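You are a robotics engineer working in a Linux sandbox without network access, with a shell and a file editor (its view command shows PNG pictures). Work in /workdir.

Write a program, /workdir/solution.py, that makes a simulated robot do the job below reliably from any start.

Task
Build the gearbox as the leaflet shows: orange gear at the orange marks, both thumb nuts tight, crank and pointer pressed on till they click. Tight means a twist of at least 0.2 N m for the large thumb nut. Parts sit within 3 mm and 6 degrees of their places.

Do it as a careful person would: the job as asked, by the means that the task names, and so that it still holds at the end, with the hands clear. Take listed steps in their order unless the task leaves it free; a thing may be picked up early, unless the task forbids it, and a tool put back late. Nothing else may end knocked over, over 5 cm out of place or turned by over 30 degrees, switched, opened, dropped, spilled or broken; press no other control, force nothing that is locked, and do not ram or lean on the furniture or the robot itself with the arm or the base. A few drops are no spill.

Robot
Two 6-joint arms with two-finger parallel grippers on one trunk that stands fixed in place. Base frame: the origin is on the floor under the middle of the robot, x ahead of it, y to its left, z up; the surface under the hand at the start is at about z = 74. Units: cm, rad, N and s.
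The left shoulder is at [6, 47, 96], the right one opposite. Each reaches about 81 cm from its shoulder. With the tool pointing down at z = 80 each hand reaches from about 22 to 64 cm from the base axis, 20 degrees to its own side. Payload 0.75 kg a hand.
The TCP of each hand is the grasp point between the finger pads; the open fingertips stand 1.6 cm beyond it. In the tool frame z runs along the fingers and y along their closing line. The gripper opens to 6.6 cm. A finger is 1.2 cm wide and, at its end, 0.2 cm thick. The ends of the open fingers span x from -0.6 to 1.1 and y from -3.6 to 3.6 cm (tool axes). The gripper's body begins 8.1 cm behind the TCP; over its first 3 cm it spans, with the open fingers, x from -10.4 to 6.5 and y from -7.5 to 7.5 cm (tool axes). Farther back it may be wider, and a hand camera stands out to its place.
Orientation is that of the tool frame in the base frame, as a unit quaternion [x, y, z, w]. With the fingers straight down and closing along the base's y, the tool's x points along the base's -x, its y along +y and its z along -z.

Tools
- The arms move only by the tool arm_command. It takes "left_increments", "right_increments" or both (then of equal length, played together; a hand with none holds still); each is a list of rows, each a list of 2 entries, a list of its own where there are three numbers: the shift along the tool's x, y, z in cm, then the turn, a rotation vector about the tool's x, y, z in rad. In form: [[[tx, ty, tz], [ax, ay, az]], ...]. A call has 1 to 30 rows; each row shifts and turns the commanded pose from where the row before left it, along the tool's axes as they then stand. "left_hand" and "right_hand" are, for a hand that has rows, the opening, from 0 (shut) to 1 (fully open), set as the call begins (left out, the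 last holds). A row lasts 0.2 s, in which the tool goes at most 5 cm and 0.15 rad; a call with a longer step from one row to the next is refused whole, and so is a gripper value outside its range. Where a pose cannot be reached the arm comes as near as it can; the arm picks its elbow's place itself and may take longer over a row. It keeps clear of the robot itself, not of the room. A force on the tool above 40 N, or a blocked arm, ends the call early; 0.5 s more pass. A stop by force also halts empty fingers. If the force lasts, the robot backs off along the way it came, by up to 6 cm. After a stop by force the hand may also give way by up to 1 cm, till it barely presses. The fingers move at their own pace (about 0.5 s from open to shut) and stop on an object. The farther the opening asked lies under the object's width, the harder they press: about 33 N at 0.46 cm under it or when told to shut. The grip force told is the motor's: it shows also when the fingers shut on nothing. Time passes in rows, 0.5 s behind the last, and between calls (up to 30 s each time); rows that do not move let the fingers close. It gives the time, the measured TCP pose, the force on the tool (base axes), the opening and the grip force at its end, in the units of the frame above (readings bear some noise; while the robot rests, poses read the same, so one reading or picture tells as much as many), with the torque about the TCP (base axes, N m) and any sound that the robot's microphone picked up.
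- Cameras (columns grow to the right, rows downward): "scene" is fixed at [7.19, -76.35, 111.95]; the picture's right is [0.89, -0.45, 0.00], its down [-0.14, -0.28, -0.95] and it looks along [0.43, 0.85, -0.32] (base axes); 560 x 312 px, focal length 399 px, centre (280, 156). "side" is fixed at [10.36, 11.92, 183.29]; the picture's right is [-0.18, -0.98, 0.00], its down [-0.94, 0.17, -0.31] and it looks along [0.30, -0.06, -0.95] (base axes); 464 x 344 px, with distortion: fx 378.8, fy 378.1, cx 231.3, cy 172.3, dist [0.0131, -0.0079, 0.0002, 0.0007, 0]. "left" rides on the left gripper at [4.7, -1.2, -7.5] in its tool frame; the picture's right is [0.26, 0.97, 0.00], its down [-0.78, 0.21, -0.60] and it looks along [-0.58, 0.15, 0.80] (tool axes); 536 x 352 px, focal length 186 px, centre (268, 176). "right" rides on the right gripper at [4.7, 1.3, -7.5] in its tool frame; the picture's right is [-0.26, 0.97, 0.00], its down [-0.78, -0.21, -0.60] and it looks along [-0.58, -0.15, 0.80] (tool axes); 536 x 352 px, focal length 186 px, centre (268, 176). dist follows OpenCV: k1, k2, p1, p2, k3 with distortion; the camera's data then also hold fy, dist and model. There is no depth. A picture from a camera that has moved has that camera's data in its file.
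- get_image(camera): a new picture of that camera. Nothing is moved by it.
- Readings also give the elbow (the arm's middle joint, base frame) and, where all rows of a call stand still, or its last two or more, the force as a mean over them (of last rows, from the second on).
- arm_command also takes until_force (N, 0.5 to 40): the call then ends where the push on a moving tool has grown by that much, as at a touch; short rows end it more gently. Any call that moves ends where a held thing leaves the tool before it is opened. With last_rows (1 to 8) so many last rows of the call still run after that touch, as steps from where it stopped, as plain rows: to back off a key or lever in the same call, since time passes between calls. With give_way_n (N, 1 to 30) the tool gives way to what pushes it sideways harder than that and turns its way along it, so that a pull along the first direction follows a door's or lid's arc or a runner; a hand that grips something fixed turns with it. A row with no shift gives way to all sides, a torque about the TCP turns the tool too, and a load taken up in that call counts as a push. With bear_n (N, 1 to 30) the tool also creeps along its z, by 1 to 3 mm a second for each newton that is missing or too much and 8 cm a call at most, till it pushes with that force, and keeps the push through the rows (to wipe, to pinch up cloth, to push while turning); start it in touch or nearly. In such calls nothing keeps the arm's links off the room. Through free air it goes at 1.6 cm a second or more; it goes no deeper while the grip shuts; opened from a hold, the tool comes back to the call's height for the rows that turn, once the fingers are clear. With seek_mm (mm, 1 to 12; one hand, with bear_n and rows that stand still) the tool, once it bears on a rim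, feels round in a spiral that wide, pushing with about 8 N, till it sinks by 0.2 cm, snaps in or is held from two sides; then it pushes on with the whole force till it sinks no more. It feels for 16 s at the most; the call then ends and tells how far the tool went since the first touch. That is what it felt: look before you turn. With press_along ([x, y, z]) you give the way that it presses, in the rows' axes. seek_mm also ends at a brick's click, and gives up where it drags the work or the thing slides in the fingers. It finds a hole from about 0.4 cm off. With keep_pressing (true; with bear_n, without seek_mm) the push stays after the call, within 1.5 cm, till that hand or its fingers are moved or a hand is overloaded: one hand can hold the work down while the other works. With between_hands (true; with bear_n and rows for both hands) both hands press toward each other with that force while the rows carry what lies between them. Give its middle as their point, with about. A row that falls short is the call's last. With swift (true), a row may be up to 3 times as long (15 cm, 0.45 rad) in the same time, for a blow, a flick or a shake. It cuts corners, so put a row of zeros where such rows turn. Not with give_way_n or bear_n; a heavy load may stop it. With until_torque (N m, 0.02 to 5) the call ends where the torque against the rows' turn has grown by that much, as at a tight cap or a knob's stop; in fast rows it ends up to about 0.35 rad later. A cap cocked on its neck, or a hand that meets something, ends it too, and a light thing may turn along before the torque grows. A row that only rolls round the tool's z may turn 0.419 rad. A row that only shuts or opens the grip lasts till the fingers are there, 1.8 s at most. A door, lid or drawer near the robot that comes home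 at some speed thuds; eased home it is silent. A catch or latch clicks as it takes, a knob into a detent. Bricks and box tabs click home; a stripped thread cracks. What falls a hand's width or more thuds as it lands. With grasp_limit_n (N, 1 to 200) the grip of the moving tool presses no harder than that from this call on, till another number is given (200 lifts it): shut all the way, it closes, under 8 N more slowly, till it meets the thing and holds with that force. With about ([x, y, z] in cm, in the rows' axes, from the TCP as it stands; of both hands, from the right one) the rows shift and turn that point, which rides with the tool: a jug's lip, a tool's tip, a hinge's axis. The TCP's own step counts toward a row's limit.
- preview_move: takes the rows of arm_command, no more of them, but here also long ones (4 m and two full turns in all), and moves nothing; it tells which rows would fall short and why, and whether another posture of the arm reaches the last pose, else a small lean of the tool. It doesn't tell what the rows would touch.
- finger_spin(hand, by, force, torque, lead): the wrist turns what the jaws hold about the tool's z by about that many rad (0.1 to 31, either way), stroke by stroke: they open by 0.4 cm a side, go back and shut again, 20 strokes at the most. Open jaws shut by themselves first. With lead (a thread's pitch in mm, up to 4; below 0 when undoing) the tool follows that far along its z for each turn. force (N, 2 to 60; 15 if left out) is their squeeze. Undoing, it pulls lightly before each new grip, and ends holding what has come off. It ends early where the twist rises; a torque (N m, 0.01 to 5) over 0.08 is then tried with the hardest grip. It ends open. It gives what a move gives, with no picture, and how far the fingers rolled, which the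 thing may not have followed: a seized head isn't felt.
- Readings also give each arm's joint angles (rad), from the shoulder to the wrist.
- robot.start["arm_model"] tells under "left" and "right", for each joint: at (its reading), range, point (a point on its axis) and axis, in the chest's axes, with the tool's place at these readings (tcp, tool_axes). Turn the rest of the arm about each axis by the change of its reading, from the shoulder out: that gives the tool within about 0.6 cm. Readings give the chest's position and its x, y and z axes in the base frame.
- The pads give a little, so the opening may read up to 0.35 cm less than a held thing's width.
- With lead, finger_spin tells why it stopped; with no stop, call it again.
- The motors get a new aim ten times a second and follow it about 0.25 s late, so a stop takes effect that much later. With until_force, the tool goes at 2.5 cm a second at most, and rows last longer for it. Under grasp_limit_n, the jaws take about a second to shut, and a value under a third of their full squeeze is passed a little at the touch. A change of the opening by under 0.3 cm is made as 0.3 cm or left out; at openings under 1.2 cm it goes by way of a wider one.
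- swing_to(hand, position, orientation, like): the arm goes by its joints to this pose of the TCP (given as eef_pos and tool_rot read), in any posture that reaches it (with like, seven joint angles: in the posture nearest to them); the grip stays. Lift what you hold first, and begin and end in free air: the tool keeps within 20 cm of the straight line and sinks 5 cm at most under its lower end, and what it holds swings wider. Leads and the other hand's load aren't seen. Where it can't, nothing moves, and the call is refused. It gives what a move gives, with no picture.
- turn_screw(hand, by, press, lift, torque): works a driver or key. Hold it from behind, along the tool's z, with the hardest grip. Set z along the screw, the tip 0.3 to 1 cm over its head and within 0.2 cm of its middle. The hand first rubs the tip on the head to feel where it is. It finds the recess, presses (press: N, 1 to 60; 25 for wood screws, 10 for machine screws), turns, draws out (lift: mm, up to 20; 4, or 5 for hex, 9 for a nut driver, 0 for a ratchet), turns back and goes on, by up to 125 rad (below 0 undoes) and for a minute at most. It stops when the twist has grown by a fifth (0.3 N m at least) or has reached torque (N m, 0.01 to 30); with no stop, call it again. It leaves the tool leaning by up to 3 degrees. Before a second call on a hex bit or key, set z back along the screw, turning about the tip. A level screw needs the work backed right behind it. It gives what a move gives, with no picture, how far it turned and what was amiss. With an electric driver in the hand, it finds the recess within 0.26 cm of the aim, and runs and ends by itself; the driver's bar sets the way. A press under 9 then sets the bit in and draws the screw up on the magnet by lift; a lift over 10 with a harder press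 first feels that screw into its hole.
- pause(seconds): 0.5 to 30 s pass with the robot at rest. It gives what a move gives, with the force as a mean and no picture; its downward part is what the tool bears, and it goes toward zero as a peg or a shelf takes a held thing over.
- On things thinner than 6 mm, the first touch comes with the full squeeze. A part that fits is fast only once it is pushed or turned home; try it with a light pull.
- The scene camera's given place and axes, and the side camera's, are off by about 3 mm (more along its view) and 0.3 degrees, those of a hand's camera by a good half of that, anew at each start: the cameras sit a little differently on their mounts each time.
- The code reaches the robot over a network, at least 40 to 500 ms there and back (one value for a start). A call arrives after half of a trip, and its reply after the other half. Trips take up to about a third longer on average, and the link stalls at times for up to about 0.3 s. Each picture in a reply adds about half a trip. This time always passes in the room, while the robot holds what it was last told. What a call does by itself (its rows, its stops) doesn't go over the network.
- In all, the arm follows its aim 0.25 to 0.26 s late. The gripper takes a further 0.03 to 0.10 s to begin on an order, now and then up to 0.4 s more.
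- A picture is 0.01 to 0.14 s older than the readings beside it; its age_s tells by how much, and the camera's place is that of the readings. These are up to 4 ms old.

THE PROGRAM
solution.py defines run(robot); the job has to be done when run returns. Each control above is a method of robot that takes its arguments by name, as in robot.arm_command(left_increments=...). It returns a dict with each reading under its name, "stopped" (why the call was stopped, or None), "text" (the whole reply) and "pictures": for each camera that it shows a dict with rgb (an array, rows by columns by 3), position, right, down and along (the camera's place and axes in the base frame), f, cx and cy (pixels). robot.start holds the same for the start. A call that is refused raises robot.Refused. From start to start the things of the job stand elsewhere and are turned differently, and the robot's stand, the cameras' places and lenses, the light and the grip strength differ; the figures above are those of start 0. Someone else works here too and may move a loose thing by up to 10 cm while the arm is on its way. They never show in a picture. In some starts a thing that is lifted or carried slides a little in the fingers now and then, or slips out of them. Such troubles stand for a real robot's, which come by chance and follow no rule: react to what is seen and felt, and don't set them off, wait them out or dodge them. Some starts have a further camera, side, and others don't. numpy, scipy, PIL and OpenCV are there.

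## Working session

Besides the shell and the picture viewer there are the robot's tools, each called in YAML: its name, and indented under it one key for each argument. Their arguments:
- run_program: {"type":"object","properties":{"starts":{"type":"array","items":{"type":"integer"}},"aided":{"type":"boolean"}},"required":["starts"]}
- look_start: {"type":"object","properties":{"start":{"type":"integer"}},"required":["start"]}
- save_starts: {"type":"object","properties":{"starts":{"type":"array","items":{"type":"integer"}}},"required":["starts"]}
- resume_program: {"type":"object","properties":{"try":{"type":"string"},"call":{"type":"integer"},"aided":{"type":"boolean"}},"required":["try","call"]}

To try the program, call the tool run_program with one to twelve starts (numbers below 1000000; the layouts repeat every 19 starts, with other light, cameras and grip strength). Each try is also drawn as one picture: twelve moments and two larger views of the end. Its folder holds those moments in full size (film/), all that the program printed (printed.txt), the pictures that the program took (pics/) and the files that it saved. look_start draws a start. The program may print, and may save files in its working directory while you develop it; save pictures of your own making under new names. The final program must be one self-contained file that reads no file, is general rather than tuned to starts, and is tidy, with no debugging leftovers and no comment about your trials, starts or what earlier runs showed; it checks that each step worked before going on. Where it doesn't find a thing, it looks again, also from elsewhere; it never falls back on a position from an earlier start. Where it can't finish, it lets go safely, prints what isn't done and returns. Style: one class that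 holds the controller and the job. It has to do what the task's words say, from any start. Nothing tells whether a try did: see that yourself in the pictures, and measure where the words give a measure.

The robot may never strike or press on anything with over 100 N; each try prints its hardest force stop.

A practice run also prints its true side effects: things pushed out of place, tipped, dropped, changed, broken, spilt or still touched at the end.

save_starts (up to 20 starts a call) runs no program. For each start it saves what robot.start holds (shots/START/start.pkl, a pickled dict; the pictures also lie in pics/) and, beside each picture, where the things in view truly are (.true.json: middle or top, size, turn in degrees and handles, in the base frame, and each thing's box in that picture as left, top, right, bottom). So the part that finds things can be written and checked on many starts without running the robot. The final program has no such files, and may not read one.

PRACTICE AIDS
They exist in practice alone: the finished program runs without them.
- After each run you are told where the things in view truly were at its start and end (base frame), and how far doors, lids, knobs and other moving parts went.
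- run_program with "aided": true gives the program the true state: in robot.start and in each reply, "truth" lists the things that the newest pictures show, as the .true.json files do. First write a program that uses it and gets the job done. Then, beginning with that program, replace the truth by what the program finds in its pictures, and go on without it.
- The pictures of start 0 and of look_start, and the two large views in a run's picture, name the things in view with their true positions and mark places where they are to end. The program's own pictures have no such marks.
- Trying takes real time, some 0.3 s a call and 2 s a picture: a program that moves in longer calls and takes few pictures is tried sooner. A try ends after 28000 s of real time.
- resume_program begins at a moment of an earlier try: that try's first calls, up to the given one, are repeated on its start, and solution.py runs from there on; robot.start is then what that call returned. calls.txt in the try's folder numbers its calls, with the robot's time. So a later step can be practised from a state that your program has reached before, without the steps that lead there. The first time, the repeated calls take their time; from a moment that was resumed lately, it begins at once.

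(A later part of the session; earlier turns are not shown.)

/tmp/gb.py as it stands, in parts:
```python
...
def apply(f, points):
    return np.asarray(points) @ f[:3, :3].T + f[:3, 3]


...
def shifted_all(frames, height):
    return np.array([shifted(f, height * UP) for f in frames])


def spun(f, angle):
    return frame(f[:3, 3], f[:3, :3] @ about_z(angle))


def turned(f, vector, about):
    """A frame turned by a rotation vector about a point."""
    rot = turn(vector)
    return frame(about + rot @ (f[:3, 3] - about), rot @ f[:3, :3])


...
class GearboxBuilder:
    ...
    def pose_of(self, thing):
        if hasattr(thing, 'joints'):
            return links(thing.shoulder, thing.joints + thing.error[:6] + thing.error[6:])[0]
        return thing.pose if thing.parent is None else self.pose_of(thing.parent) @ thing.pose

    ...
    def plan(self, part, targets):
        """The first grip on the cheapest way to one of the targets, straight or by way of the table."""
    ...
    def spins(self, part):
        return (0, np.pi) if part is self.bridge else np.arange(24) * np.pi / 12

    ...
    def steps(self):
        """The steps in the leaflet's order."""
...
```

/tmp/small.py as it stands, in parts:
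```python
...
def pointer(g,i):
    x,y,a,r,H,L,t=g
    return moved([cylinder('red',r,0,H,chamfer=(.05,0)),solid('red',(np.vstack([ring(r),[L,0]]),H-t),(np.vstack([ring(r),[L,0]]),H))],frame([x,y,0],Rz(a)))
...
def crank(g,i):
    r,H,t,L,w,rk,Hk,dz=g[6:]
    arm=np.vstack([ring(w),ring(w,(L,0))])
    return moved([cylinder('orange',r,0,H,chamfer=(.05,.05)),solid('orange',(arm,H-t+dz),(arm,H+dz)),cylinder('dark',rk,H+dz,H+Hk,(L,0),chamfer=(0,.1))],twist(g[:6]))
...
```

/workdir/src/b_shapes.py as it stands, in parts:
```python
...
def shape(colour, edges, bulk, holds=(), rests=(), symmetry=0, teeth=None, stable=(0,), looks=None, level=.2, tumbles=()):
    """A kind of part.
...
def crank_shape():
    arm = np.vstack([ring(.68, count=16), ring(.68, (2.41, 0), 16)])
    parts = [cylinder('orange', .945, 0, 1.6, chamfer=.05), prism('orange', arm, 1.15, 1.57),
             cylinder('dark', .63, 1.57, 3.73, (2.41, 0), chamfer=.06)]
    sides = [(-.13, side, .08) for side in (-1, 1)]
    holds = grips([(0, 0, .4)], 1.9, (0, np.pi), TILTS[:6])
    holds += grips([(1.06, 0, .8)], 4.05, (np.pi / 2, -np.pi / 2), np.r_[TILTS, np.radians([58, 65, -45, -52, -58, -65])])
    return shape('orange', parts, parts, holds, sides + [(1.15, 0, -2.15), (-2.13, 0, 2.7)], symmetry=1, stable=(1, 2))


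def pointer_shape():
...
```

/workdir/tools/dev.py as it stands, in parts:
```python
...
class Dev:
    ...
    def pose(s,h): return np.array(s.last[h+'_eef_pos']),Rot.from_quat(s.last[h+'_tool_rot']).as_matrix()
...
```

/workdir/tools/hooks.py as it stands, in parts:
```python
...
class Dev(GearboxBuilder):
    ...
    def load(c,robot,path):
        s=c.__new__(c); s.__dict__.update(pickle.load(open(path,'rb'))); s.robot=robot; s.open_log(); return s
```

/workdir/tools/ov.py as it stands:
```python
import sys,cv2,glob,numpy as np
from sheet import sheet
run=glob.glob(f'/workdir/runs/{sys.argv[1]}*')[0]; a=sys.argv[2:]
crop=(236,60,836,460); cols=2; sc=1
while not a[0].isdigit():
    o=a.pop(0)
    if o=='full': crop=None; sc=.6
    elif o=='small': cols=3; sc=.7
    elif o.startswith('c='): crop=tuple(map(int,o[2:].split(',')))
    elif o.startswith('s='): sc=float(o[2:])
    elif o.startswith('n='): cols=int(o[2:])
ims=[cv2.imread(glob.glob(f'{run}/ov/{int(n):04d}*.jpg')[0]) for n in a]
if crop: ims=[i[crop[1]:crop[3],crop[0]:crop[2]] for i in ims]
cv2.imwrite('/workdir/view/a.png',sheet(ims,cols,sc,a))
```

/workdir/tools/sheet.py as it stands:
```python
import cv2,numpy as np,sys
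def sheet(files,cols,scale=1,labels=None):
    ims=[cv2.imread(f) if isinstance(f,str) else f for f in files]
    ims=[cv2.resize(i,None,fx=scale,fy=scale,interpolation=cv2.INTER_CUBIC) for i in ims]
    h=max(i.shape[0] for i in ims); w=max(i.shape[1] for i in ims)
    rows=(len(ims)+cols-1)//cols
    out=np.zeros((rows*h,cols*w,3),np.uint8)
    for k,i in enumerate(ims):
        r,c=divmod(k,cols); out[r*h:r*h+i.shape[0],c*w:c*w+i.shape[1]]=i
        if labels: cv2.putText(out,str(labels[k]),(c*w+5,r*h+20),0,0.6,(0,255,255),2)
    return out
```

```bash
cd /workdir; sed -i 's/np.radians(\[58, 65, -45, -52, -58, -65\])/np.radians([58, 65, 78, 90, -45, -52, -58, -65, -78, -90])/' src/b_shapes.py; cd tools; python - <<'E'
from hooks import *
import os; os.chdir('/tmp')
b=Dev.load(None,'/workdir/runs/020_start47/s15.pkl'); b.pointer.shape=pointer_shape(); b.crank.shape=crank_shape()
st=b.steps()[18]; part=st.parts[0]
P0=part.pose.copy()
for a in range(0,360,30):
    part.pose=turned(P0,[0,0,np.radians(a)],apply(P0,part.shape.centre)); t=time.time()
    T=np.array([b.pose_of(b.base)@spun(st.seat,a) for a in b.spins(part)])
    p=b.plan(part,shifted_all(T,.2)); print(a,p and (round(p.cost,1),p.hand.name,np.degrees(p.grip.tilt).round(),p.final),round(time.time()-t,1))
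d=pickle.load(open('/workdir/shots/0/start.pkl','rb')); print(d['arm_model']['left']['range'])
E
```

```text
0 (np.float64(5.1), 'left', np.float64(58.0), True) 0.7
30 (np.float64(5.2), 'left', np.float64(58.0), True) 0.7
60 (np.float64(5.3), 'left', np.float64(58.0), True) 0.8
90 (np.float64(5.5), 'left', np.float64(58.0), True) 0.7
120 (np.float64(6.3), 'left', np.float64(58.0), True) 0.7
150 (np.float64(8.1), 'left', np.float64(-90.0), np.False_) 0.8
180 (np.float64(6.5), 'left', np.float64(58.0), True) 0.7
210 (np.float64(5.6), 'left', np.float64(58.0), True) 0.7
240 (np.float64(5.3), 'right', np.float64(-52.0), True) 0.7
270 (np.float64(5.2), 'left', np.float64(58.0), True) 0.7
300 (np.float64(5.7), 'left', np.float64(65.0), True) 0.8
330 (np.float64(7.7), 'left', np.float64(90.0), np.False_) 0.7
[[-3.05433, 3.05433], [-1.81514, 1.22173], [0.0, 0.0], [0.03491, 3.10669], [-3.05433, 3.05433], [-1.8326, 2.19911], [-3.05433, 3.05433]]
```

resume_program:
  try: "020_start47"
  call: 874
  aided: true

```text
start 47: the program ran to its end; ended at 2286 s after 422 calls; force stops 1, the hardest at 45 N; side effects: none; picture: runs/025_start47/film.png
truly, at the start (base frame, cm): gearbox base middle [45.4, -6.2, 79.0], turned -87.0 degrees; orange gear shaft middle [55.5, 16.7, 79.0], turned -62.0 degrees; blue gear shaft middle [34.4, -2.0, 77.8], turned 96.0 degrees; yellow gear shaft middle [33.2, 23.2, 77.8], turned -67.0 degrees; green gear shaft middle [42.8, 40.7, 78.6], turned -139.0 degrees; red-sealed bearing middle [49.6, -23.3, 75.3], turned -92.0 degrees; red-sealed bearing middle [49.4, -28.3, 75.3], turned -92.0 degrees; red-sealed bearing middle [49.3, -33.2, 75.3], turned -92.0 degrees; red-sealed bearing middle [49.2, -38.2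, 75.3], turned -92.0 degrees; red-sealed bearing middle [43.4, -23.1, 75.3], turned -92.0 degrees; red-sealed bearing middle [43.2, -28.1, 75.3], turned -92.0 degrees; red-sealed bearing middle [43.1, -33.1, 75.3], turned -92.0 degrees; red-sealed bearing middle [43.0, -38.1, 75.3], turned -92.0 degrees; bearing bridge middle [55.6, -33.4, 75.8], turned -92.0 degrees; pillar sleeve middle [51.2, 28.1, 76.9], turned -70.0 degrees; pillar sleeve middle [51.6, 42.2, 76.5], turned -120.0 degrees
truly, at the end (base frame, cm): gearbox base middle [44.1, -5.6, 79.0], turned -87.0 degrees; orange gear shaft middle [43.8, 0.4, 79.7], turned -83.0 degrees; blue gear shaft middle [44.0, -3.6, 78.9], turned 92.0 degrees; yellow gear shaft middle [44.2, -7.6, 78.9], turned -23.0 degrees; green gear shaft middle [44.4, -11.6, 79.6], turned -99.0 degrees; red-sealed bearing middle [44.4, -11.6, 76.0], turned 178.0 degrees; red-sealed bearing middle [44.0, -3.6, 82.2], turned -90.0 degrees; red-sealed bearing middle [44.4, -11.6, 82.0], turned -35.0 degrees; red-sealed bearing middle [43.8, 0.4, 76.0], turned -78.0 degrees; red-sealed bearing middle [44.2, -7.6, 76.0], turned -125.0 degrees; red-sealed bearing middle [43.8, 0.4, 82.1], turned -105.0 degrees; red-sealed bearing middle [44.2, -7.6, 82.0], turned -91.0 degrees; bearing bridge middle [44.1, -5.6, 81.6], turned -87.0 degrees; pillar sleeve middle [43.6, 4.6, 78.6], turned -91.0 degrees; pillar sleeve middle [44.6, -15.8, 78.6], turned 172.0 degrees; large thumb nut middle [48.9, -43.3, 75.0], turned -91.0 degrees
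the crank slipped out of the fingers; trying again
tep)
                                                                   ~~~~~^^^^^^
  File "/tmp/gb.py", line 1885, in fit
    put = self.pick_up(step.parts, step.seat)
  File "/tmp/gb.py", line 1861, in pick_up
    raise Unfinished(f'no {parts[0].name} was found')
gb.Unfinished: no crank was found

                                  ~~~~~^^^^^^
  File "/tmp/gb.py", line 1889, in fit
    step.finish(put.part, step.seat)
    ~~~~~~~~~~~^^^^^^^^^^^^^^^^^^^^^
  File "/tmp/gb.py", line 1850, in click_home
    raise Unfinished(f'the {cap.name} did not click')
gb.Unfinished: the pointer did not click
```

```bash
cd /workdir; cat runs/025_start47/log.txt | cut -c1-190 | head -150
```

```text
[874 1517s] === STEP 18 crank
[874 1517s] TAKE crank left cost 5.13 grip 58.0 final True at [33.8 16.  74.9] tilt 95
[875 1520s]   move r n=3 err [ 1.3 -0.8 -2. ] F [ 0. -0. -2.] push 0.0 
[877 1526s]   move r n=19 err [0.8 0.4 0.7] F [3. 1. 0.] push 0.0 
[879 1533s]   move l n=27 err [-0.1 -0.4  1.6] F [-1.  0.  2.] push 0.0 
[880 1533s]   look l poin:0.6
[881 1536s]   move l n=8 err [ 0.9 -1.2  1.3] F [-3.  2.  1.] push 0.0 
[882 1536s]   look l poin:0.5
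[883 1538s]   move l n=4 err [-0.3 -0.1 -0.2] F [1. 0. 2.] push 0.0 
[884 1538s]   look l poin:0.4
[886 1542s]   move l n=7 err [ 0.7 -0.5  1.8] F [ 3. -2. -2.] push 0.0 part [-22.11 -12.1    3.75] [0.42 0.9 ]
[887 1542s]   look l poin:0.6 cran:1.0
[887 1542s]   in hand [-0.03  0.11  0.05] [ 0.01 -0.01] open 3.94
[889 1550s]   move l n=25 err [-0.3 -0.6 -0.2] F [0. 1. 1.] push 0.0 part [-5.92 -0.03 12.16] [ 0. -0.]
[890 1550s]   look l cran:0.9
[891 1552s]   move l n=4 err [ 1.  -0.9  1.2] F [0. 0. 1.] push 0.0 part [-5.82 -0.01 10.83] [0. 0.]
[892 1552s]   look l cran:0.9
[893 1553s]   move l n=2 err [ 0.  -1.1  1.7] F [ 2. -4. -1.] push 0.0 part [-5.8  -0.09 10.9 ] [-0.  0.]
[894 1553s]   look l cran:0.9
[895 1555s]   move l n=2 err [-0.2 -0.7 -3.3] F [ 0. -4. -0.] push 0.0 part [-5.85 -0.1  10.4 ] [-0. -0.]
[896 1555s]   look l cran:0.9 brid:0.7
[897 1556s]   move l n=2 err [ 0.1 -0.6 -0.3] F [ 0. -1. -2.] push 0.0 part [-5.88 -0.06 10.69] [ 0. -0.]
[898 1556s]   look l cran:0.9
[899 1558s]   move l n=3 err [ 1.6 -0.6  3.1] F [ 1. -4. -1.] push 0.0 part [-5.88  0.11 10.7 ] [ 0.   -0.01]
[899 1558s]   work 0.0 0.09
[900 1562s]   move l n=17 err [-1.2  0.7 -4.8] F [ 1. -4. -1.] push 2.0 part [-5.96 -0.24 10.16] [-0.02  0.02]
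[901 1564s]   move l n=4 err [ 0.4 -0.8  0.6] F [-1.  2.  1.] push 0.0 part [-5.85 -0.03 10.14] [-0.  0.]
[902 1564s]   look l cran:0.8 brid:0.7
[903 1566s]   move l n=3 err [-1.9  1.2 -4.8] F [ 3. -4.  8.] push 4.0 part [-6.06 -0.27  9.4 ] [-0.04  0.04]
[904 1567s]   move l n=5 err [-1.5 -0.7  3. ] F [-2.  3.  6.] push 3.0 part [-5.86 -0.06  9.39] [-0.02  0.02]
[905 1569s]   move l n=3 err [-3.3  0.4  2.9] F [ 3.  0. 18.] push 6.5 part [-5.96 -0.31  9.35] [-0.07  0.06]
[906 1571s]   !! arm_command None {'heard': 'snap'} 
[906 1571s]   move l n=8 err [-4.1  1.1  1.9] F [ 6. -2. 25.] push 10.0 part [-5.97 -0.4   9.19] [-0.11  0.1 ]
[907 1574s]   move l n=10 err [-4.6 -0.6  2.6] F [-1.  2. 17.] push 10.348373723184608 part [-5.93 -0.3   9.13] [-0.05  0.04]
[908 1576s]   move l n=6 err [-1.8 -0.9  2.9] F [-2. -0. 19.] push 10.902067397050345 part [-5.93 -0.04  9.09] [-0.05  0.05]
[909 1578s]   !! arm_command stopped in row 6 (left hand): the held thing left the tool; the commanded pose is now the measured one {'stopped in row 6 (left hand)': 'the held thing left the 
[909 1578s] LOSE crank
[910 1580s]   move l n=7 err [-0.5  1.3 -2.7] F [-0.  0. -2.] push 0.0 
[912 1585s]   move l n=15 err [-0.1  0.7  2.3] F [ 0. -1. -1.] push 0.0 
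[913 1585s]   look l yell:0.6 brid:0.2
[914 1588s]   move l n=11 err [-0.2  1.2  0.9] F [ 2. -3. -0.] push 0.0 
[915 1588s]   look l brid:0.6
[916 1592s]   move l n=11 err [ 1.6 -0.2 -0.9] F [ 3. -4.  0.] push 0.0 
[917 1592s]   look l 
[918 1595s]   move l n=12 err [1.5 0.  0.8] F [-4.  4. -1.] push 0.0 
[919 1595s]   look l bear:0.5
[920 1601s]   move l n=21 err [ 0.2 -0.7 -0.6] F [ 2. -1.  0.] push 0.0 
[921 1605s]   move r n=19 err [-4.3  0.1 -1.5] F [-3. -4. -1.] push 0.0 
[922 1605s]   look r base:0.7 oran:0.3 yell:0.7 brid:0.6
[923 1610s]   move r n=19 err [ 1.6  1.5 -1.9] F [2. 1. 1.] push 0.0 
[924 1615s]   move l n=18 err [ 0.6  0.6 -0.4] F [-3.  3. -1.] push 0.0 
[925 1615s]   look l brid:0.5
[926 1617s]   move l n=7 err [-0.7 -0.9  1.4] F [ 2. -4. -0.] push 0.0 
[927 1617s]   look l 
[928 1621s]   move l n=13 err [-0.4 -1.4 -0. ] F [-3.  1. -1.] push 0.0 
[929 1621s]   look l slee:0.4
[930 1624s]   move l n=10 err [-0.6  0.1  0.2] F [-4.  1. -0.] push 0.0 
[931 1624s]   look l 
[932 1627s]   move l n=10 err [-2.   0.1  0.8] F [ 2. -0. -1.] push 0.0 
[933 1627s]   look l 
[934 1630s]   move l n=10 err [-0.7 -0.3  0.5] F [ 3.  1. -0.] push 0.0 
[935 1630s]   look l 
[936 1634s]   move l n=12 err [ 1.3 -0.  -0.8] F [ 3. -1.  0.] push 0.0 
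[937 1634s]   look l 
[938 1638s]   move l n=13 err [0.4 1.7 1. ] F [2. 1. 0.] push 0.0 
[939 1638s]   look l 
[940 1641s]   move l n=12 err [-0.8  0.   0.7] F [2. 0. 0.] push 0.0 
[941 1641s]   look l poin:0.7
[942 1645s]   move l n=15 err [ 1.1 -0.6 -0.4] F [-1.  2. -1.] push 0.0 
[943 1645s]   look l 
[944 1649s]   move l n=14 err [-0.2 -0.2  0.9] F [-0. -0. -2.] push 0.0 
[945 1654s]   move r n=23 err [-2.1  1.1 -0.8] F [-2. -5. -1.] push 0.0 
[946 1654s]   look r oran:0.3
[947 1658s]   move r n=12 err [-0.5  1.2 -2.1] F [-4. -3. -1.] push 0.0 
[948 1658s]   look r yell:0.6 gree:0.7
[949 1661s]   move r n=7 err [ 0.2  0.3 -3.9] F [-5. -3. -1.] push 0.0 
[950 1661s]   look r 
[951 1664s]   move r n=9 err [-1.9  0.8  0.3] F [6. 2. 1.] push 0.0 
[952 1664s]   look r 
[953 1667s]   move r n=9 err [0.3 2.2 0.3] F [5. 0. 0.] push 0.0 
[954 1667s]   look r 
[955 1670s]   move r n=11 err [1.3 2.2 1.4] F [4. 1. 0.] push 0.0 
[956 1670s]   look r slee:0.1
[957 1674s]   move r n=12 err [2.  2.1 0.8] F [3. 0. 1.] push 0.0 
[958 1674s]   look r 
[959 1678s]   move r n=15 err [1.4 0.1 1.7] F [2. 1. 0.] push 0.0 
[960 1678s]   look r 
[961 1681s]   move r n=11 err [-0.1  1.1 -0.2] F [-1. -2. -1.] push 0.0 
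[962 1681s]   look r gree:0.7 brid:0.7
[963 1686s]   move r n=18 err [-0.1  0.3 -0.1] F [3. 1. 1.] push 0.0 
[964 1690s]   move l n=20 err [ 1.  -0.1  0.4] F [-2.  3. -1.] push 0.0 
[965 1690s]   look l blue:0.7 brid:0.7
[966 1694s]   move l n=13 err [ 0.9 -1.1 -1. ] F [-3.  1. -0.] push 0.0 
[967 1694s]   look l 
[968 1697s]   move l n=8 err [-1.3  0.2  1. ] F [-5.  2. -1.] push 0.0 
[969 1697s]   look l 
[970 1700s]   move l n=9 err [-0.4 -0.2 -0.2] F [-4.  1. -0.] push 0.0 
[971 1700s]   look l 
[972 1703s]   move l n=10 err [-2.2 -0.5  2.1] F [ 3.  0. -1.] push 0.0 
[973 1703s]   look l 
[974 1706s]   move l n=12 err [ 0.7 -0.1 -0.6] F [ 3. -0.  0.] push 0.0 
[975 1706s]   look l 
[976 1710s]   move l n=12 err [-1.1  0.5  0.9] F [3. 1. 0.] push 0.0 
[977 1710s]   look l 
[978 1713s]   move l n=10 err [-0.6  0.   0.7] F [2. 0. 0.] push 0.0 
[979 1713s]   look l 
[980 1717s]   move l n=15 err [ 0.8 -0.9 -0.2] F [-2.  2. -1.] push 0.0 
[981 1717s]   look l 
[982 1720s]   move l n=11 err [-1.3  0.3 -0.1] F [ 2. -1.  0.] push 0.0 
[983 1725s]   move r n=21 err [-2.   1.4 -0.8] F [-2. -4. -1.] push 0.0 
[984 1725s]   look r yell:0.6 brid:0.7
[985 1729s]   move r n=11 err [-2.5 -1.2 -0.5] F [-5. -3. -2.] push 0.0 
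[986 1729s]   look r oran:0.1 yell:0.6 gree:0.6
[987 1732s]   move r n=7 err [ 0.9 -2.8 -0.2] F [-4. -2. -0.] push 0.0 
[988 1732s]   look r 
[989 1734s]   move r n=9 err [ 1.1  1.5 -1.1] F [-6. -1. -1.] push 0.0 
[990 1734s]   look r 
[991 1738s]   move r n=11 err [0.  2.4 6.9] F [ 3.  0. -0.] push 0.0 
[992 1738s]   look r 
[993 1741s]   move r n=11 err [ 0.9  0.9 -1. ] F [4. 1. 0.] push 0.0 
[994 1741s]   look r 
[995 1744s]   move r n=11 err [ 0.7  0.2 -1. ] F [ 3. -0.  0.] push 0.0 
[996 1744s]   look r 
[997 1748s]   move r n=11 err [ 0.7 -0.7  1.7] F [3. 1. 0.] push 0.0 
[998 1748s]   look r 
[999 1751s]   move r n=12 err [-1.6  0.8 -1.7] F [-2. -2. -1.] push 0.0 
[1000 1751s]   look r yell:0.6 brid:0.5 bear:0.6
[1001 1755s]   move r n=14 err [-0.7  0.2  1.1] F [3. 1. 1.] push 0.0 
[1002 1761s]   move l n=24 err [ 0.6 -0.8 -0.4] F [-1.  3. -0.] push 0.0 
[1003 1761s]   look l 
[1004 1764s]   move l n=13 err [ 1.2 -0.6 -1.3] F [ 3. -3.  0.] push 0.0 
[1005 1764s]   look l 
[1006 1768s]   move l n=11 err [1.  0.1 0.5] F [-5.  2. -1.] push 0.0 
[1007 1768s]   look l oran:0.4 slee:0.2 bear:0.7
[1008 1771s]   move l n=10 err [-1.5  0.8 -1. ] F [ 4. -1. -0.] push 0.0 
[1009 1771s]   look l 
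[1010 1774s]   move l n=10 err [-0.9 -0.5  0.2] F [4. 0. 0.] push 0.0 
[1011 1774s]   look l 
[1012 1778s]   move l n=11 err [ 0.1 -1.5  0. ] F [ 3. -1.  0.] push 0.0 
[1013 1778s]   look l poin:0.7
[1014 1781s]   move l n=14 err [ 0.  -0.   0.6] F [ 2.  1. -0.] push 0.0 
[1015 1781s]   look l 
[1016 1786s]   move l n=20 err [ 2.5 -1.7  0.6] F [-0.  1.  0.] push 0.0 
[1017 1786s]   look l 
[1018 1789s]   move l n=9 err [-1.1  0.2 -0.2] F [ 2. -1.  0.] push 0.0 
[1019 1789s]   look l 
[1020 1794s]   move l n=17 err [ 0.1 -1.9 -0.4] F [-1.  4. -1.] push 0.0 
[1021 1794s]   look l brid:0.7
[1022 1800s]   move l n=25 err [0.  0.2 0.2] F [ 2. -1.  0.] push 0.0 
[1023 1804s]   move r n=18 err [ 0.3 -1.5 -0.8] F [-3. -3. -1.] push 0.0 
```

```bash
cd /workdir; awk '/STEP 17/{f=1} f' runs/025_start47/log.txt | grep -v "look [lr] *$" | cut -c1-170 | head -190; cd tools; python ov.py 025 n=3 s=.7 884 887 898 902 913 917
```

```text
[1038 1828s] === STEP 17 pointer
[1038 1828s] TAKE pointer left cost 0.34 grip -20.0 final False at [28.6 31.7 74.9] tilt 179
[1039 1834s]   move r n=22 err [-0.3  1.5 -0.4] F [2. 1. 1.] push 0.0 
[1040 1839s]   move l n=18 err [ 0.3 -1.  -0.7] F [0. 0. 2.] push 0.0 
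[1042 1841s]   move l n=7 err [-1.3  0.8 -0. ] F [-1. -0.  1.] push 0.0 
[1044 1843s]   move l n=4 err [-1.3  1.1 -1. ] F [0. 1. 2.] push 0.0 
[1045 1844s]   move l n=2 err [ 0.7 -0.4  0.4] F [ 1. -0. -3.] push 0.0 
[1048 1848s]   move l n=7 err [ 0.5 -0.5 -0.1] F [-1. -0. -2.] push 0.0 part [-38.4  -14.68   4.12] [0.02 0.03]
[1049 1848s]   look l poin:0.7
[1049 1848s]   in hand [-0.02  0.06  0.02] [0.02 0.01] open 1.8
[1051 1859s]   !! arm_command None {} OUT OF REACH
[1051 1859s]   move l n=40 err [ 0.3 -2.  15.9] F [-0.  3.  1.] push 0.0 part [-13.25 -16.66   5.07] [-0.8   0.51]
[1052 1859s]   look l base:0.7 poin:0.8
[1053 1860s]   !! arm_command None {} OUT OF REACH
[1053 1860s]   move l n=6 err [-0.6 -2.6 29.5] F [0. 4. 3.] push 0.0 part [-13.38 -16.66   4.99] [-0.81  0.52]
[1054 1860s]   look l base:0.7 poin:0.8
[1055 1861s]   !! arm_command None {} OUT OF REACH
[1055 1861s]   move l n=6 err [-0.4 -3.1 30. ] F [-1.  3.  2.] push 0.0 part [-13.36 -16.63   5.04] [-0.81  0.52]
[1056 1861s]   look l base:0.7 poin:0.8
[1057 1864s]   move l n=5 err [-1.1 -3.5  0.7] F [ 2. -7.  3.] push 0.0 part [-13.31 -16.7    4.89] [-0.79  0.52]
[1058 1864s]   !! arm_command None {} OUT OF REACH
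[1058 1864s]   move l n=4 err [-1.2 -3.5  2.7] F [ 1. -7.  5.] push 0.0 part [-13.3  -16.71   4.83] [-0.79  0.52]
[1058 1864s] RELEASE pointer in base [-13.3  -16.71   4.83] axis [-0.792  0.521] | est [26.89  7.65 79.31] | true ([27.3, 8.0, 79.2], 65, [77.0, 81.3])
[1060 1868s]   move l n=8 err [-0.8  4.1 -4.6] F [-0. -1. -1.] push 0.0 
[1060 1868s] LOSE pointer
[1061 1869s]   move l n=4 err [-0.3  3.6 -5.3] F [-1. -1. -2.] push 0.0 
[1063 1876s]   move l n=21 err [-0.9 -0.   0.3] F [ 2. -4.  0.] push 0.0 
[1064 1876s]   look l oran:0.6 brid:0.7
[1065 1880s]   move l n=11 err [0.5 0.2 0.4] F [ 1. -3. -0.] push 0.0 
[1067 1885s]   move l n=17 err [ 0.6  0.  -0.4] F [ 0. -0.  1.] push 0.0 
[1068 1885s]   look l brid:0.7
[1069 1891s]   move l n=24 err [-0.7 -0.4 -0.3] F [-2.  3.  0.] push 0.0 
[1070 1891s]   look l oran:0.6 slee:0.7
[1070 1891s] INSPECT pointer [24.3  0.9 75. ] -> [([24.6, 0.6, 74.5], 90, (0.76), True, (1.0))]
[1070 1891s] TAKE pointer right cost 0.19 grip 0.0 final False at [24.6  0.6 74.5] tilt 90
[1071 1897s]   move l n=23 err [ 0.   0.6 -0.5] F [ 2. -1.  0.] push 0.0 
[1073 1906s]   move r n=29 err [-2.9  1.2  3.5] F [-0.  1.  2.] push 0.0 
[1075 1909s]   move r n=8 err [-0.6 -0.6  1.4] F [-2. -4.  0.] push 0.0 
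[1077 1911s]   move r n=4 err [-1.5  1.2  2.6] F [-1. -5.  2.] push 0.0 
[1078 1912s]   move r n=2 err [-1.3  1.   2.4] F [-2. -1.  4.] push 0.0 
[1079 1913s]   move r n=2 err [-1.3  0.8  2.2] F [-2.  0.  3.] push 0.0 
[1080 1914s]   move r n=2 err [-1.4  0.8  2. ] F [-1. -1.  4.] push 0.0 
[1082 1916s]   move r n=2 err [-0.2 -0.9 -2. ] F [ 1.  4. -1.] push 0.0 
[1083 1917s]   move r n=2 err [-0.2 -0.4  0.2] F [-1. -0. -3.] push 0.0 
[1085 1920s]   move r n=7 err [0.4 1.  2.6] F [-0.  2. -2.] push 0.0 part [ -7.54 -18.06   3.62] [-0.69 -0.73]
[1086 1920s]   look r poin:1.0
[1086 1920s]   in hand [ 0.02 -0.09  0.02] [-0.01  0.01] open 1.78
[1089 1935s]   move r n=49 err [-1.2  2.4  1.4] F [-2. -5.  2.] push 0.0 part [  2.96 -13.36   2.82] [0.57 0.28]
[1090 1935s]   look r base:0.1 blue:0.7 yell:0.6 gree:0.3 poin:1.0 bear:0.2 bear:0.0
[1091 1937s]   move r n=4 err [-0.8  1.2  1.1] F [0. 1. 1.] push 0.0 part [  3.31 -13.35   1.35] [0.56 0.29]
[1092 1937s]   look r base:0.0 poin:1.0 bear:0.0 bear:0.0
[1093 1939s]   move r n=3 err [-1.6  1.   1.8] F [-1. -5.  2.] push 0.0 part [  3.36 -13.42   1.24] [0.56 0.29]
[1094 1941s]   move r n=4 err [-0.2  1.7  1.5] F [-2. -5.  1.] push 0.0 part [  3.3  -13.28   0.96] [0.56 0.29]
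[1095 1942s]   move r n=3 err [0.8 2.7 3.4] F [-1. -3.  2.] push 0.0 part [  3.19 -13.17   0.89] [0.57 0.28]
[1095 1942s] RELEASE pointer in base [  3.19 -13.17   0.89] axis [0.57  0.281] | est [32.09 -9.71 75.36] | true None
[1097 1945s]   move r n=8 err [0.7 0.7 1.6] F [ 0.  3. -1.] push 0.0 
[1097 1945s] LOSE pointer
[1099 1953s]   move r n=26 err [ 1.1 -0.3  1.4] F [2. 4. 1.] push 0.0 
[1100 1953s]   look r blue:0.6
[1101 1956s]   move r n=11 err [ 0.9 -0.6  1.3] F [2. 4. 0.] push 0.0 
[1102 1956s]   look r brid:0.6
[1103 1961s]   move r n=17 err [-0.7  0.2  1.5] F [ 2.  3. -1.] push 0.0 
[1104 1961s]   look r yell:0.4 bear:0.7
[1105 1967s]   move r n=22 err [-0.7 -1.1 -1. ] F [-3. -2.  0.] push 0.0 
[1106 1967s]   look r slee:0.7
[1106 1967s] INSPECT pointer [32.8 -9.8 74.8] -> [([32.9, -9.8, 74.5], 90, (0.71), True, (1.0))]
[1106 1967s] TAKE pointer right cost 0.48 grip 0.0 final False at [32.9 -9.8 74.5] tilt 90
[1108 1978s]   move r n=36 err [-1.5  1.  -0.1] F [1. 0. 1.] push 0.0 
[1110 1981s]   move r n=7 err [-1.4  0.3 -0.3] F [ 1. -0.  1.] push 0.0 
[1112 1983s]   move r n=4 err [-0.5 -0.2 -0.5] F [ 0. -0.  1.] push 0.0 
[1114 1984s]   move r n=2 err [0.1 0.9 1.1] F [-2. -2.  0.] push 0.0 
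[1115 1986s]   move r n=2 err [-0.1  0.5 -0.1] F [1. 0. 0.] push 0.0 
[1117 1989s]   move r n=7 err [-0.   0.5 -0.6] F [ 0. -0. -2.] push 0.0 part [  3.37 -12.52   3.33] [0.88 0.48]
[1118 1989s]   look r poin:1.0
[1118 1989s]   in hand [-0.01  0.02  0.04] [-0.    0.01] open 1.78
[1119 1995s]   !! arm_command None {} OUT OF REACH
[1119 1995s]   move r n=24 err [-2.2  2.2 24.2] F [-1. -4.  2.] push 0.0 part [  3.05 -18.47   4.99] [0.56 0.3 ]
[1120 1995s]   look r base:0.4 yell:0.7 gree:0.6 poin:1.0 bear:0.4 bear:0.0
[1121 1996s]   !! arm_command None {} OUT OF REACH
[1121 1996s]   move r n=8 err [-3.2  2.7 37. ] F [-0. -5.  2.] push 0.0 part [  3.11 -18.55   4.91] [0.56 0.31]
[1122 1996s]   look r base:0.3 yell:0.7 gree:0.7 poin:1.0 bear:0.3 bear:0.0
[1123 1998s]   !! arm_command None {} OUT OF REACH
[1123 1998s]   move r n=8 err [-3.3  2.5 36.9] F [-0. -3.  1.] push 0.0 part [  3.13 -18.57   4.89] [0.57 0.31]
[1124 1998s]   look r base:0.5 yell:0.7 gree:0.7 poin:1.0 bear:0.3 bear:0.0
[1125 1999s]   !! arm_command None {} OUT OF REACH
[1125 1999s]   move r n=4 err [-3.5  2.9  2.6] F [-2. -3.  1.] push 0.0 part [  3.15 -18.61   4.86] [0.57 0.31]
[1125 1999s] RELEASE pointer in base [  3.15 -18.61   4.86] axis [0.569 0.313] | est [26.65 -9.67 79.31] | true None
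[1127 2002s]   move r n=8 err [ 0.3 -0.8 -5.5] F [ 0.  2. -1.] push 0.0 
[1127 2002s] LOSE pointer
[1128 2004s]   move r n=4 err [ 0.7  0.4 -4.4] F [ 0. -1. -2.] push 0.0 
[1130 2011s]   move r n=21 err [ 2.4 -0.1  1. ] F [1. 4. 0.] push 0.0 
[1131 2011s]   look r oran:0.2 yell:0.7
[1132 2015s]   move r n=11 err [ 2.8 -0.7 -0.5] F [1. 3. 0.] push 0.0 
[1133 2015s]   look r yell:0.6 brid:0.7
[1134 2020s]   move r n=17 err [ 1.5  0.6 -0. ] F [0. 1. 1.] push 0.0 
[1135 2020s]   look r oran:0.3 brid:0.7 bear:0.5
[1136 2025s]   move r n=22 err [ 0.8 -1.4 -0.9] F [-2. -2.  0.] push 0.0 
[1137 2025s]   look r oran:0.5 blue:0.7 yell:0.7 bear:0.7 bear:0.6
[1137 2025s] INSPECT pointer [26.6 -5.3 75. ] -> [([26.6, -5.0, 74.6], 180, (0.72), True, (0.97))]
[1137 2025s] TAKE pointer right cost 0.36 grip -20.0 final False at [26.6 -5.  74.6] tilt 180
[1138 2031s]   move r n=18 err [ 0.9 -0.1  0.8] F [0. 1. 1.] push 0.0 
[1139 2031s]   look r gree:0.7 bear:0.7
[1140 2034s]   move r n=8 err [ 0.2 -3.6 -2.1] F [-2. -4.  2.] push 0.0 
[1141 2034s]   look r bear:0.7
[1142 2036s]   move r n=2 err [2.2 0.8 0.8] F [ 2.  6. -2.] push 0.0 
[1143 2036s]   look r gree:0.4 bear:0.5
[1144 2037s]   move r n=4 err [ 1.7 -0.3  0.3] F [1. 0. 2.] push 0.0 
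[1145 2038s]   move r n=2 err [ 0.5 -1.3 -1.9] F [-1. -2.  0.] push 0.0 
[1146 2040s]   move r n=2 err [ 0.4 -1.4 -1.7] F [ 0.  0. -1.] push 0.0 
[1147 2041s]   move r n=2 err [ 1.2  0.4 -0.2] F [ 1.  1. -0.] push 0.0 
[1150 2044s]   move r n=7 err [2.  2.4 3.2] F [ 1.  3. -1.] push 0.0 part [ -1.63 -16.57   4.34] [-0.02  0.03]
[1151 2044s]   look r poin:0.9
[1151 2044s]   in hand [ 0.07 -0.16 -0.02] [-0.    0.01] open 1.78
[1153 2056s]   move r n=38 err [0.2 1.5 1.2] F [-2. -5.  2.] push 0.0 part [  3.58 -13.1    3.92] [0.84 0.45]
[1154 2056s]   look r base:0.6 blue:0.5 yell:0.4 gree:0.5 poin:0.9 bear:0.3 bear:0.0
[1155 2058s]   move r n=4 err [ 2.8  1.9 -0.4] F [-0.  0.  0.] push 0.0 part [  3.46 -13.03   2.34] [0.83 0.44]
[1156 2058s]   look r yell:0.6 poin:0.9 bear:0.0 bear:0.1
[1157 2059s]   move r n=3 err [2.  0.  0.8] F [1. 1. 1.] push 0.0 part [  3.75 -13.19   2.15] [0.83 0.46]
[1158 2061s]   move r n=3 err [1.3 1.4 2.1] F [-0. -0.  0.] push 0.0 part [  3.6  -13.25   2.02] [0.83 0.45]
[1158 2061s] RELEASE pointer in base [  3.6  -13.25   2.02] axis [0.829 0.454] | est [32.15 -9.84 75.42] | true None
[1160 2064s]   move r n=8 err [1.4 1.2 1.2] F [ 1.  5. -2.] push 0.0 
[1160 2064s] LOSE pointer
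[1161 2071s]   move r n=25 err [ 2.3 -1.1  0.9] F [2. 4. 1.] push 0.0 
[1162 2071s]   look r yell:0.7
[1163 2075s]   move r n=11 err [ 1.1 -0.5  0.3] F [3. 4. 0.] push 0.0 
[1164 2075s]   look r brid:0.6
[1165 2079s]   move r n=17 err [ 0.8 -0.5  0.3] F [ 2.  3. -1.] push 0.0 
[1166 2079s]   look r yell:0.5 gree:0.7 bear:0.5
[1167 2085s]   move r n=22 err [ 0.7 -1.3 -0.8] F [-3. -2.  0.] push 0.0 
[1168 2085s]   look r yell:0.7 slee:0.6
[1168 2085s] INSPECT pointer [32.7 -9.1 74.8] -> [([32.7, -9.2, 74.4], 90, (0.74), True, (1.0))]
[1168 2085s] TAKE pointer right cost 0.6 grip -9.0 final False at [32.7 -9.2 74.4] tilt 90
[1170 2097s]   move r n=35 err [-0.4  1.8  0.2] F [-1.  1.  1.] push 0.0 
[1172 2099s]   move r n=7 err [ 1.1 -0.9 -1.3] F [ 0. -0.  1.] push 0.0 
[1174 2101s]   move r n=3 err [ 0.  -1.5 -2.6] F [ 0. -0.  1.] push 0.0 
[1175 2102s]   move r n=2 err [ 0.7 -0.  -0. ] F [ 2.  3. -1.] push 0.0 
[1178 2106s]   move r n=7 err [0.7 0.4 0. ] F [-0.  1. -1.] push 0.0 part [  2.61 -12.59   3.3 ] [0.97 0.24]
[1179 2106s]   look r poin:1.0
[1179 2106s]   in hand [-0.03  0.03  0.03] [-0.01  0.  ] open 1.78
[1180 2112s]   !! arm_command None {} OUT OF REACH
[1180 2112s]   move r n=25 err [ 1.   1.1 23.3] F [-1. -4.  1.] push 0.0 part [  3.32 -18.28   4.89] [0.45 0.23]
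[1181 2112s]   look r base:0.5 yell:0.7 gree:0.7 poin:0.8 bear:0.1 bear:0.0
[1182 2114s]   !! arm_command None {} OUT OF REACH
[1182 2114s]   move r n=8 err [-0.9  1.  38. ] F [-1. -4.  1.] push 0.0 part [  3.41 -18.44   4.89] [0.46 0.24]
[1183 2114s]   look r base:0.6 gree:0.7 poin:0.8 bear:0.2 bear:0.0
[1184 2115s]   !! arm_command None {} OUT OF REACH
[1184 2115s]   move r n=8 err [-1.   1.  37.9] F [-1. -4.  1.] push 0.0 part [  3.42 -18.47   4.87] [0.47 0.24]
[1185 2115s]   look r base:0.6 gree:0.7 poin:0.8 bear:0.4 bear:0.0
[1186 2116s]   !! arm_command None {} OUT OF REACH
[1186 2116s]   move r n=4 err [-1.8  1.2  3. ] F [-1. -2.  1.] push 0.0 part [  3.42 -18.55   4.87] [0.48 0.25]
[1186 2116s] RELEASE pointer in base [  3.42 -18.55   4.87] axis [0.479 0.246] | est [26.82 -9.86 79.43] | true None
[1188 2120s]   move r n=8 err [-1.2 -3.3 -5.2] F [ 1. -0. -2.] push 0.0 
[1188 2120s] LOSE pointer
[1189 2121s]   move r n=4 err [-0.  -1.6 -2.5] F [ 0. -1. -2.] push 0.0 
[1191 2128s]   move r n=21 err [ 0.9 -0.2  1. ] F [2. 3. 0.] push 0.0 
[1192 2128s]   look r oran:0.4 yell:0.7
[1193 2132s]   move r n=11 err [ 1.7 -0.4  1.1] F [2. 3. 1.] push 0.0 
[1194 2132s]   look r yell:0.7 brid:0.7
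[1195 2137s]   move r n=18 err [ 0.4 -0.8  0.9] F [ 1.  3. -1.] push 0.0 
[1196 2137s]   look r oran:0.5 blue:0.7 yell:0.5 bear:0.4
[1197 2142s]   move r n=23 err [ 0.3 -0.7 -0.9] F [-2. -3.  0.] push 0.0 
[1198 2142s]   look r blue:0.7 yell:0.6 slee:0.6 bear:0.7
[1198 2142s] INSPECT pointer [28.  -8.7 75. ] -> [([27.9, -8.8, 74.6], 0, (0.74), True, (0.98))]
[1198 2142s] TAKE pointer right cost 0.0 grip 0.0 final True at [27.9 -8.8 74.6] tilt 0
[1199 2148s]   move r n=16 err [ 0.1 -0.1  1.2] F [ 1. -1.  1.] push 0.0 
[1200 2148s]   look r slee:0.7
[1201 2150s]   move r n=8 err [-1.1  0.5 -0.3] F [-0. -0.  1.] push 0.0 
[1203 2152s]   move r n=4 err [ 0.5  1.1 -0.7] F [-0.  0.  1.] push 0.0 
[1204 2153s]   move r n=2 err [1.1 0.8 0.3] F [ 2.  4. -2.] push 0.0 
[1205 2154s]   move r n=2 err [ 0.8 -0.   0.5] F [ 2.  2. -2.] push 0.0 
[1208 2158s]   move r n=7 err [ 1.  -0.   0.8] F [-1.  0. -2.] push 0.0 part [  2.88 -17.08   2.39] [ 0.01 -0.  ]
[1209 2158s]   look r poin:1.0
[1209 2158s]   in hand [-0.02 -0.04  0.04] [-0.02 -0.01] open 1.8
[1210 2163s]   move r n=18 err [ 1.1 -0.3  0.9] F [ 0. -0.  0.] push 0.0 part [ 6.04  0.09 12.23] [-0. -0.]
[1211 2163s]   look r poin:1.0
[1212 2165s]   move r n=4 err [1.2 0.5 0.5] F [ 1. -0.  0.] push 0.0 part [ 6.02  0.08 10.7 ] [ 0. -0.]
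[1213 2165s]   look r poin:0.9
[1214 2166s]   move r n=2 err [-0.7 -0.2 -2.1] F [1. 1. 2.] push 0.0 part [ 6.08 -0.11 10.44] [-0.  0.]
[1215 2166s]   look r poin:0.9
[1216 2168s]   move r n=2 err [-1.  -0.6 -2.1] F [-4. -3. -0.] push 0.0 part [ 6.12 -0.15 10.44] [-0.  0.]
[1217 2168s]   look r poin:0.8
[1218 2170s]   move r n=2 err [ 0.  -0.7 -0.4] F [-5. -5. -0.] push 0.0 part [ 6.13 -0.03 10.61] [ 0. -0.]
[1219 2170s]   look r poin:0.9
[1220 2172s]   move r n=3 err [-0.1 -0.2 -1.4] F [-3. -3.  0.] push 0.0 part [ 6.09 -0.05 10.17] [0. 0.]
[1221 2173s]   move r n=2 err [ 0.2 -0.   0.1] F [1. 2. 2.] push 0.0 part [ 6.07 -0.02 10.02] [0. 0.]
[1222 2174s]   move r n=2 err [ 1.1  0.2 -0.9] F [ 3.  3. -0.] push 0.0 part [6.05 0.08 9.91] [ 0. -0.]
[1223 2174s]   look r poin:0.9
[1224 2176s]   move r n=3 err [-0.6 -0.1 -2.4] F [ 1. -0.  2.] push 4.0 part [ 6.01 -0.07  9.37] [0. 0.]
[1225 2177s]   move r n=3 err [0.6 1.1 2.6] F [0. 0. 8.] push 3.0 part [5.88 0.1  9.32] [ 0.01 -0.  ]
[1226 2178s]   move r n=3 err [1.5 1.7 2.9] F [ 1.  2. 12.] push 6.5 part [5.88 0.15 9.3 ] [ 0.01 -0.01]
```

View /workdir/view/a.png

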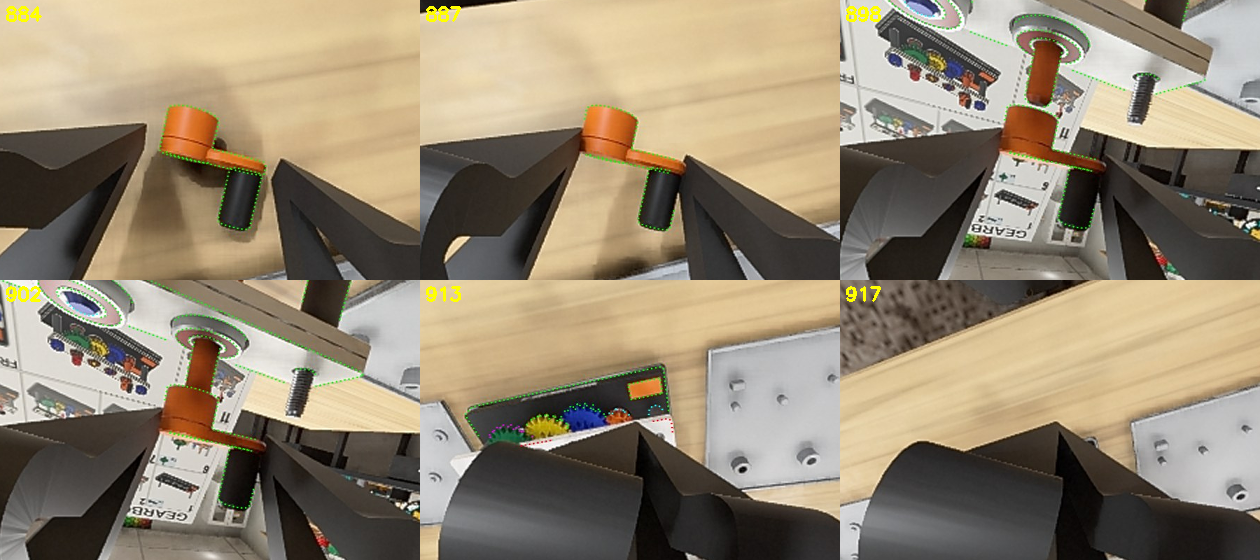

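```bash
cd /workdir; ls; wc -l src/*.py; ls runs | tail -20; grep -n "1226" runs/025_start47/log.txt | head
```

```text
pics
runs
shots
solution.py
src
start0
tools
view
   390 src/a_geo.py
   130 src/b_shapes.py
   313 src/c_core.py
   141 src/d_motion.py
   281 src/e_find.py
   163 src/f_plan.py
   230 src/g_hand.py
   266 src/h_job.py
  1914 total
014_start33
014_start34
014_start35
014_start36
014_start37
014_start38
015_start43
015_start47
015_start51
015_start52
016_start47
017_start47
018_start47
019_start47
020_start47
021_start47
022_start47
023_start47
024_start47
025_start47
381:[1226 2178s]   move r n=3 err [1.5 1.7 2.9] F [ 1.  2. 12.] push 6.5 part [5.88 0.15 9.3 ] [ 0.01 -0.01]
```

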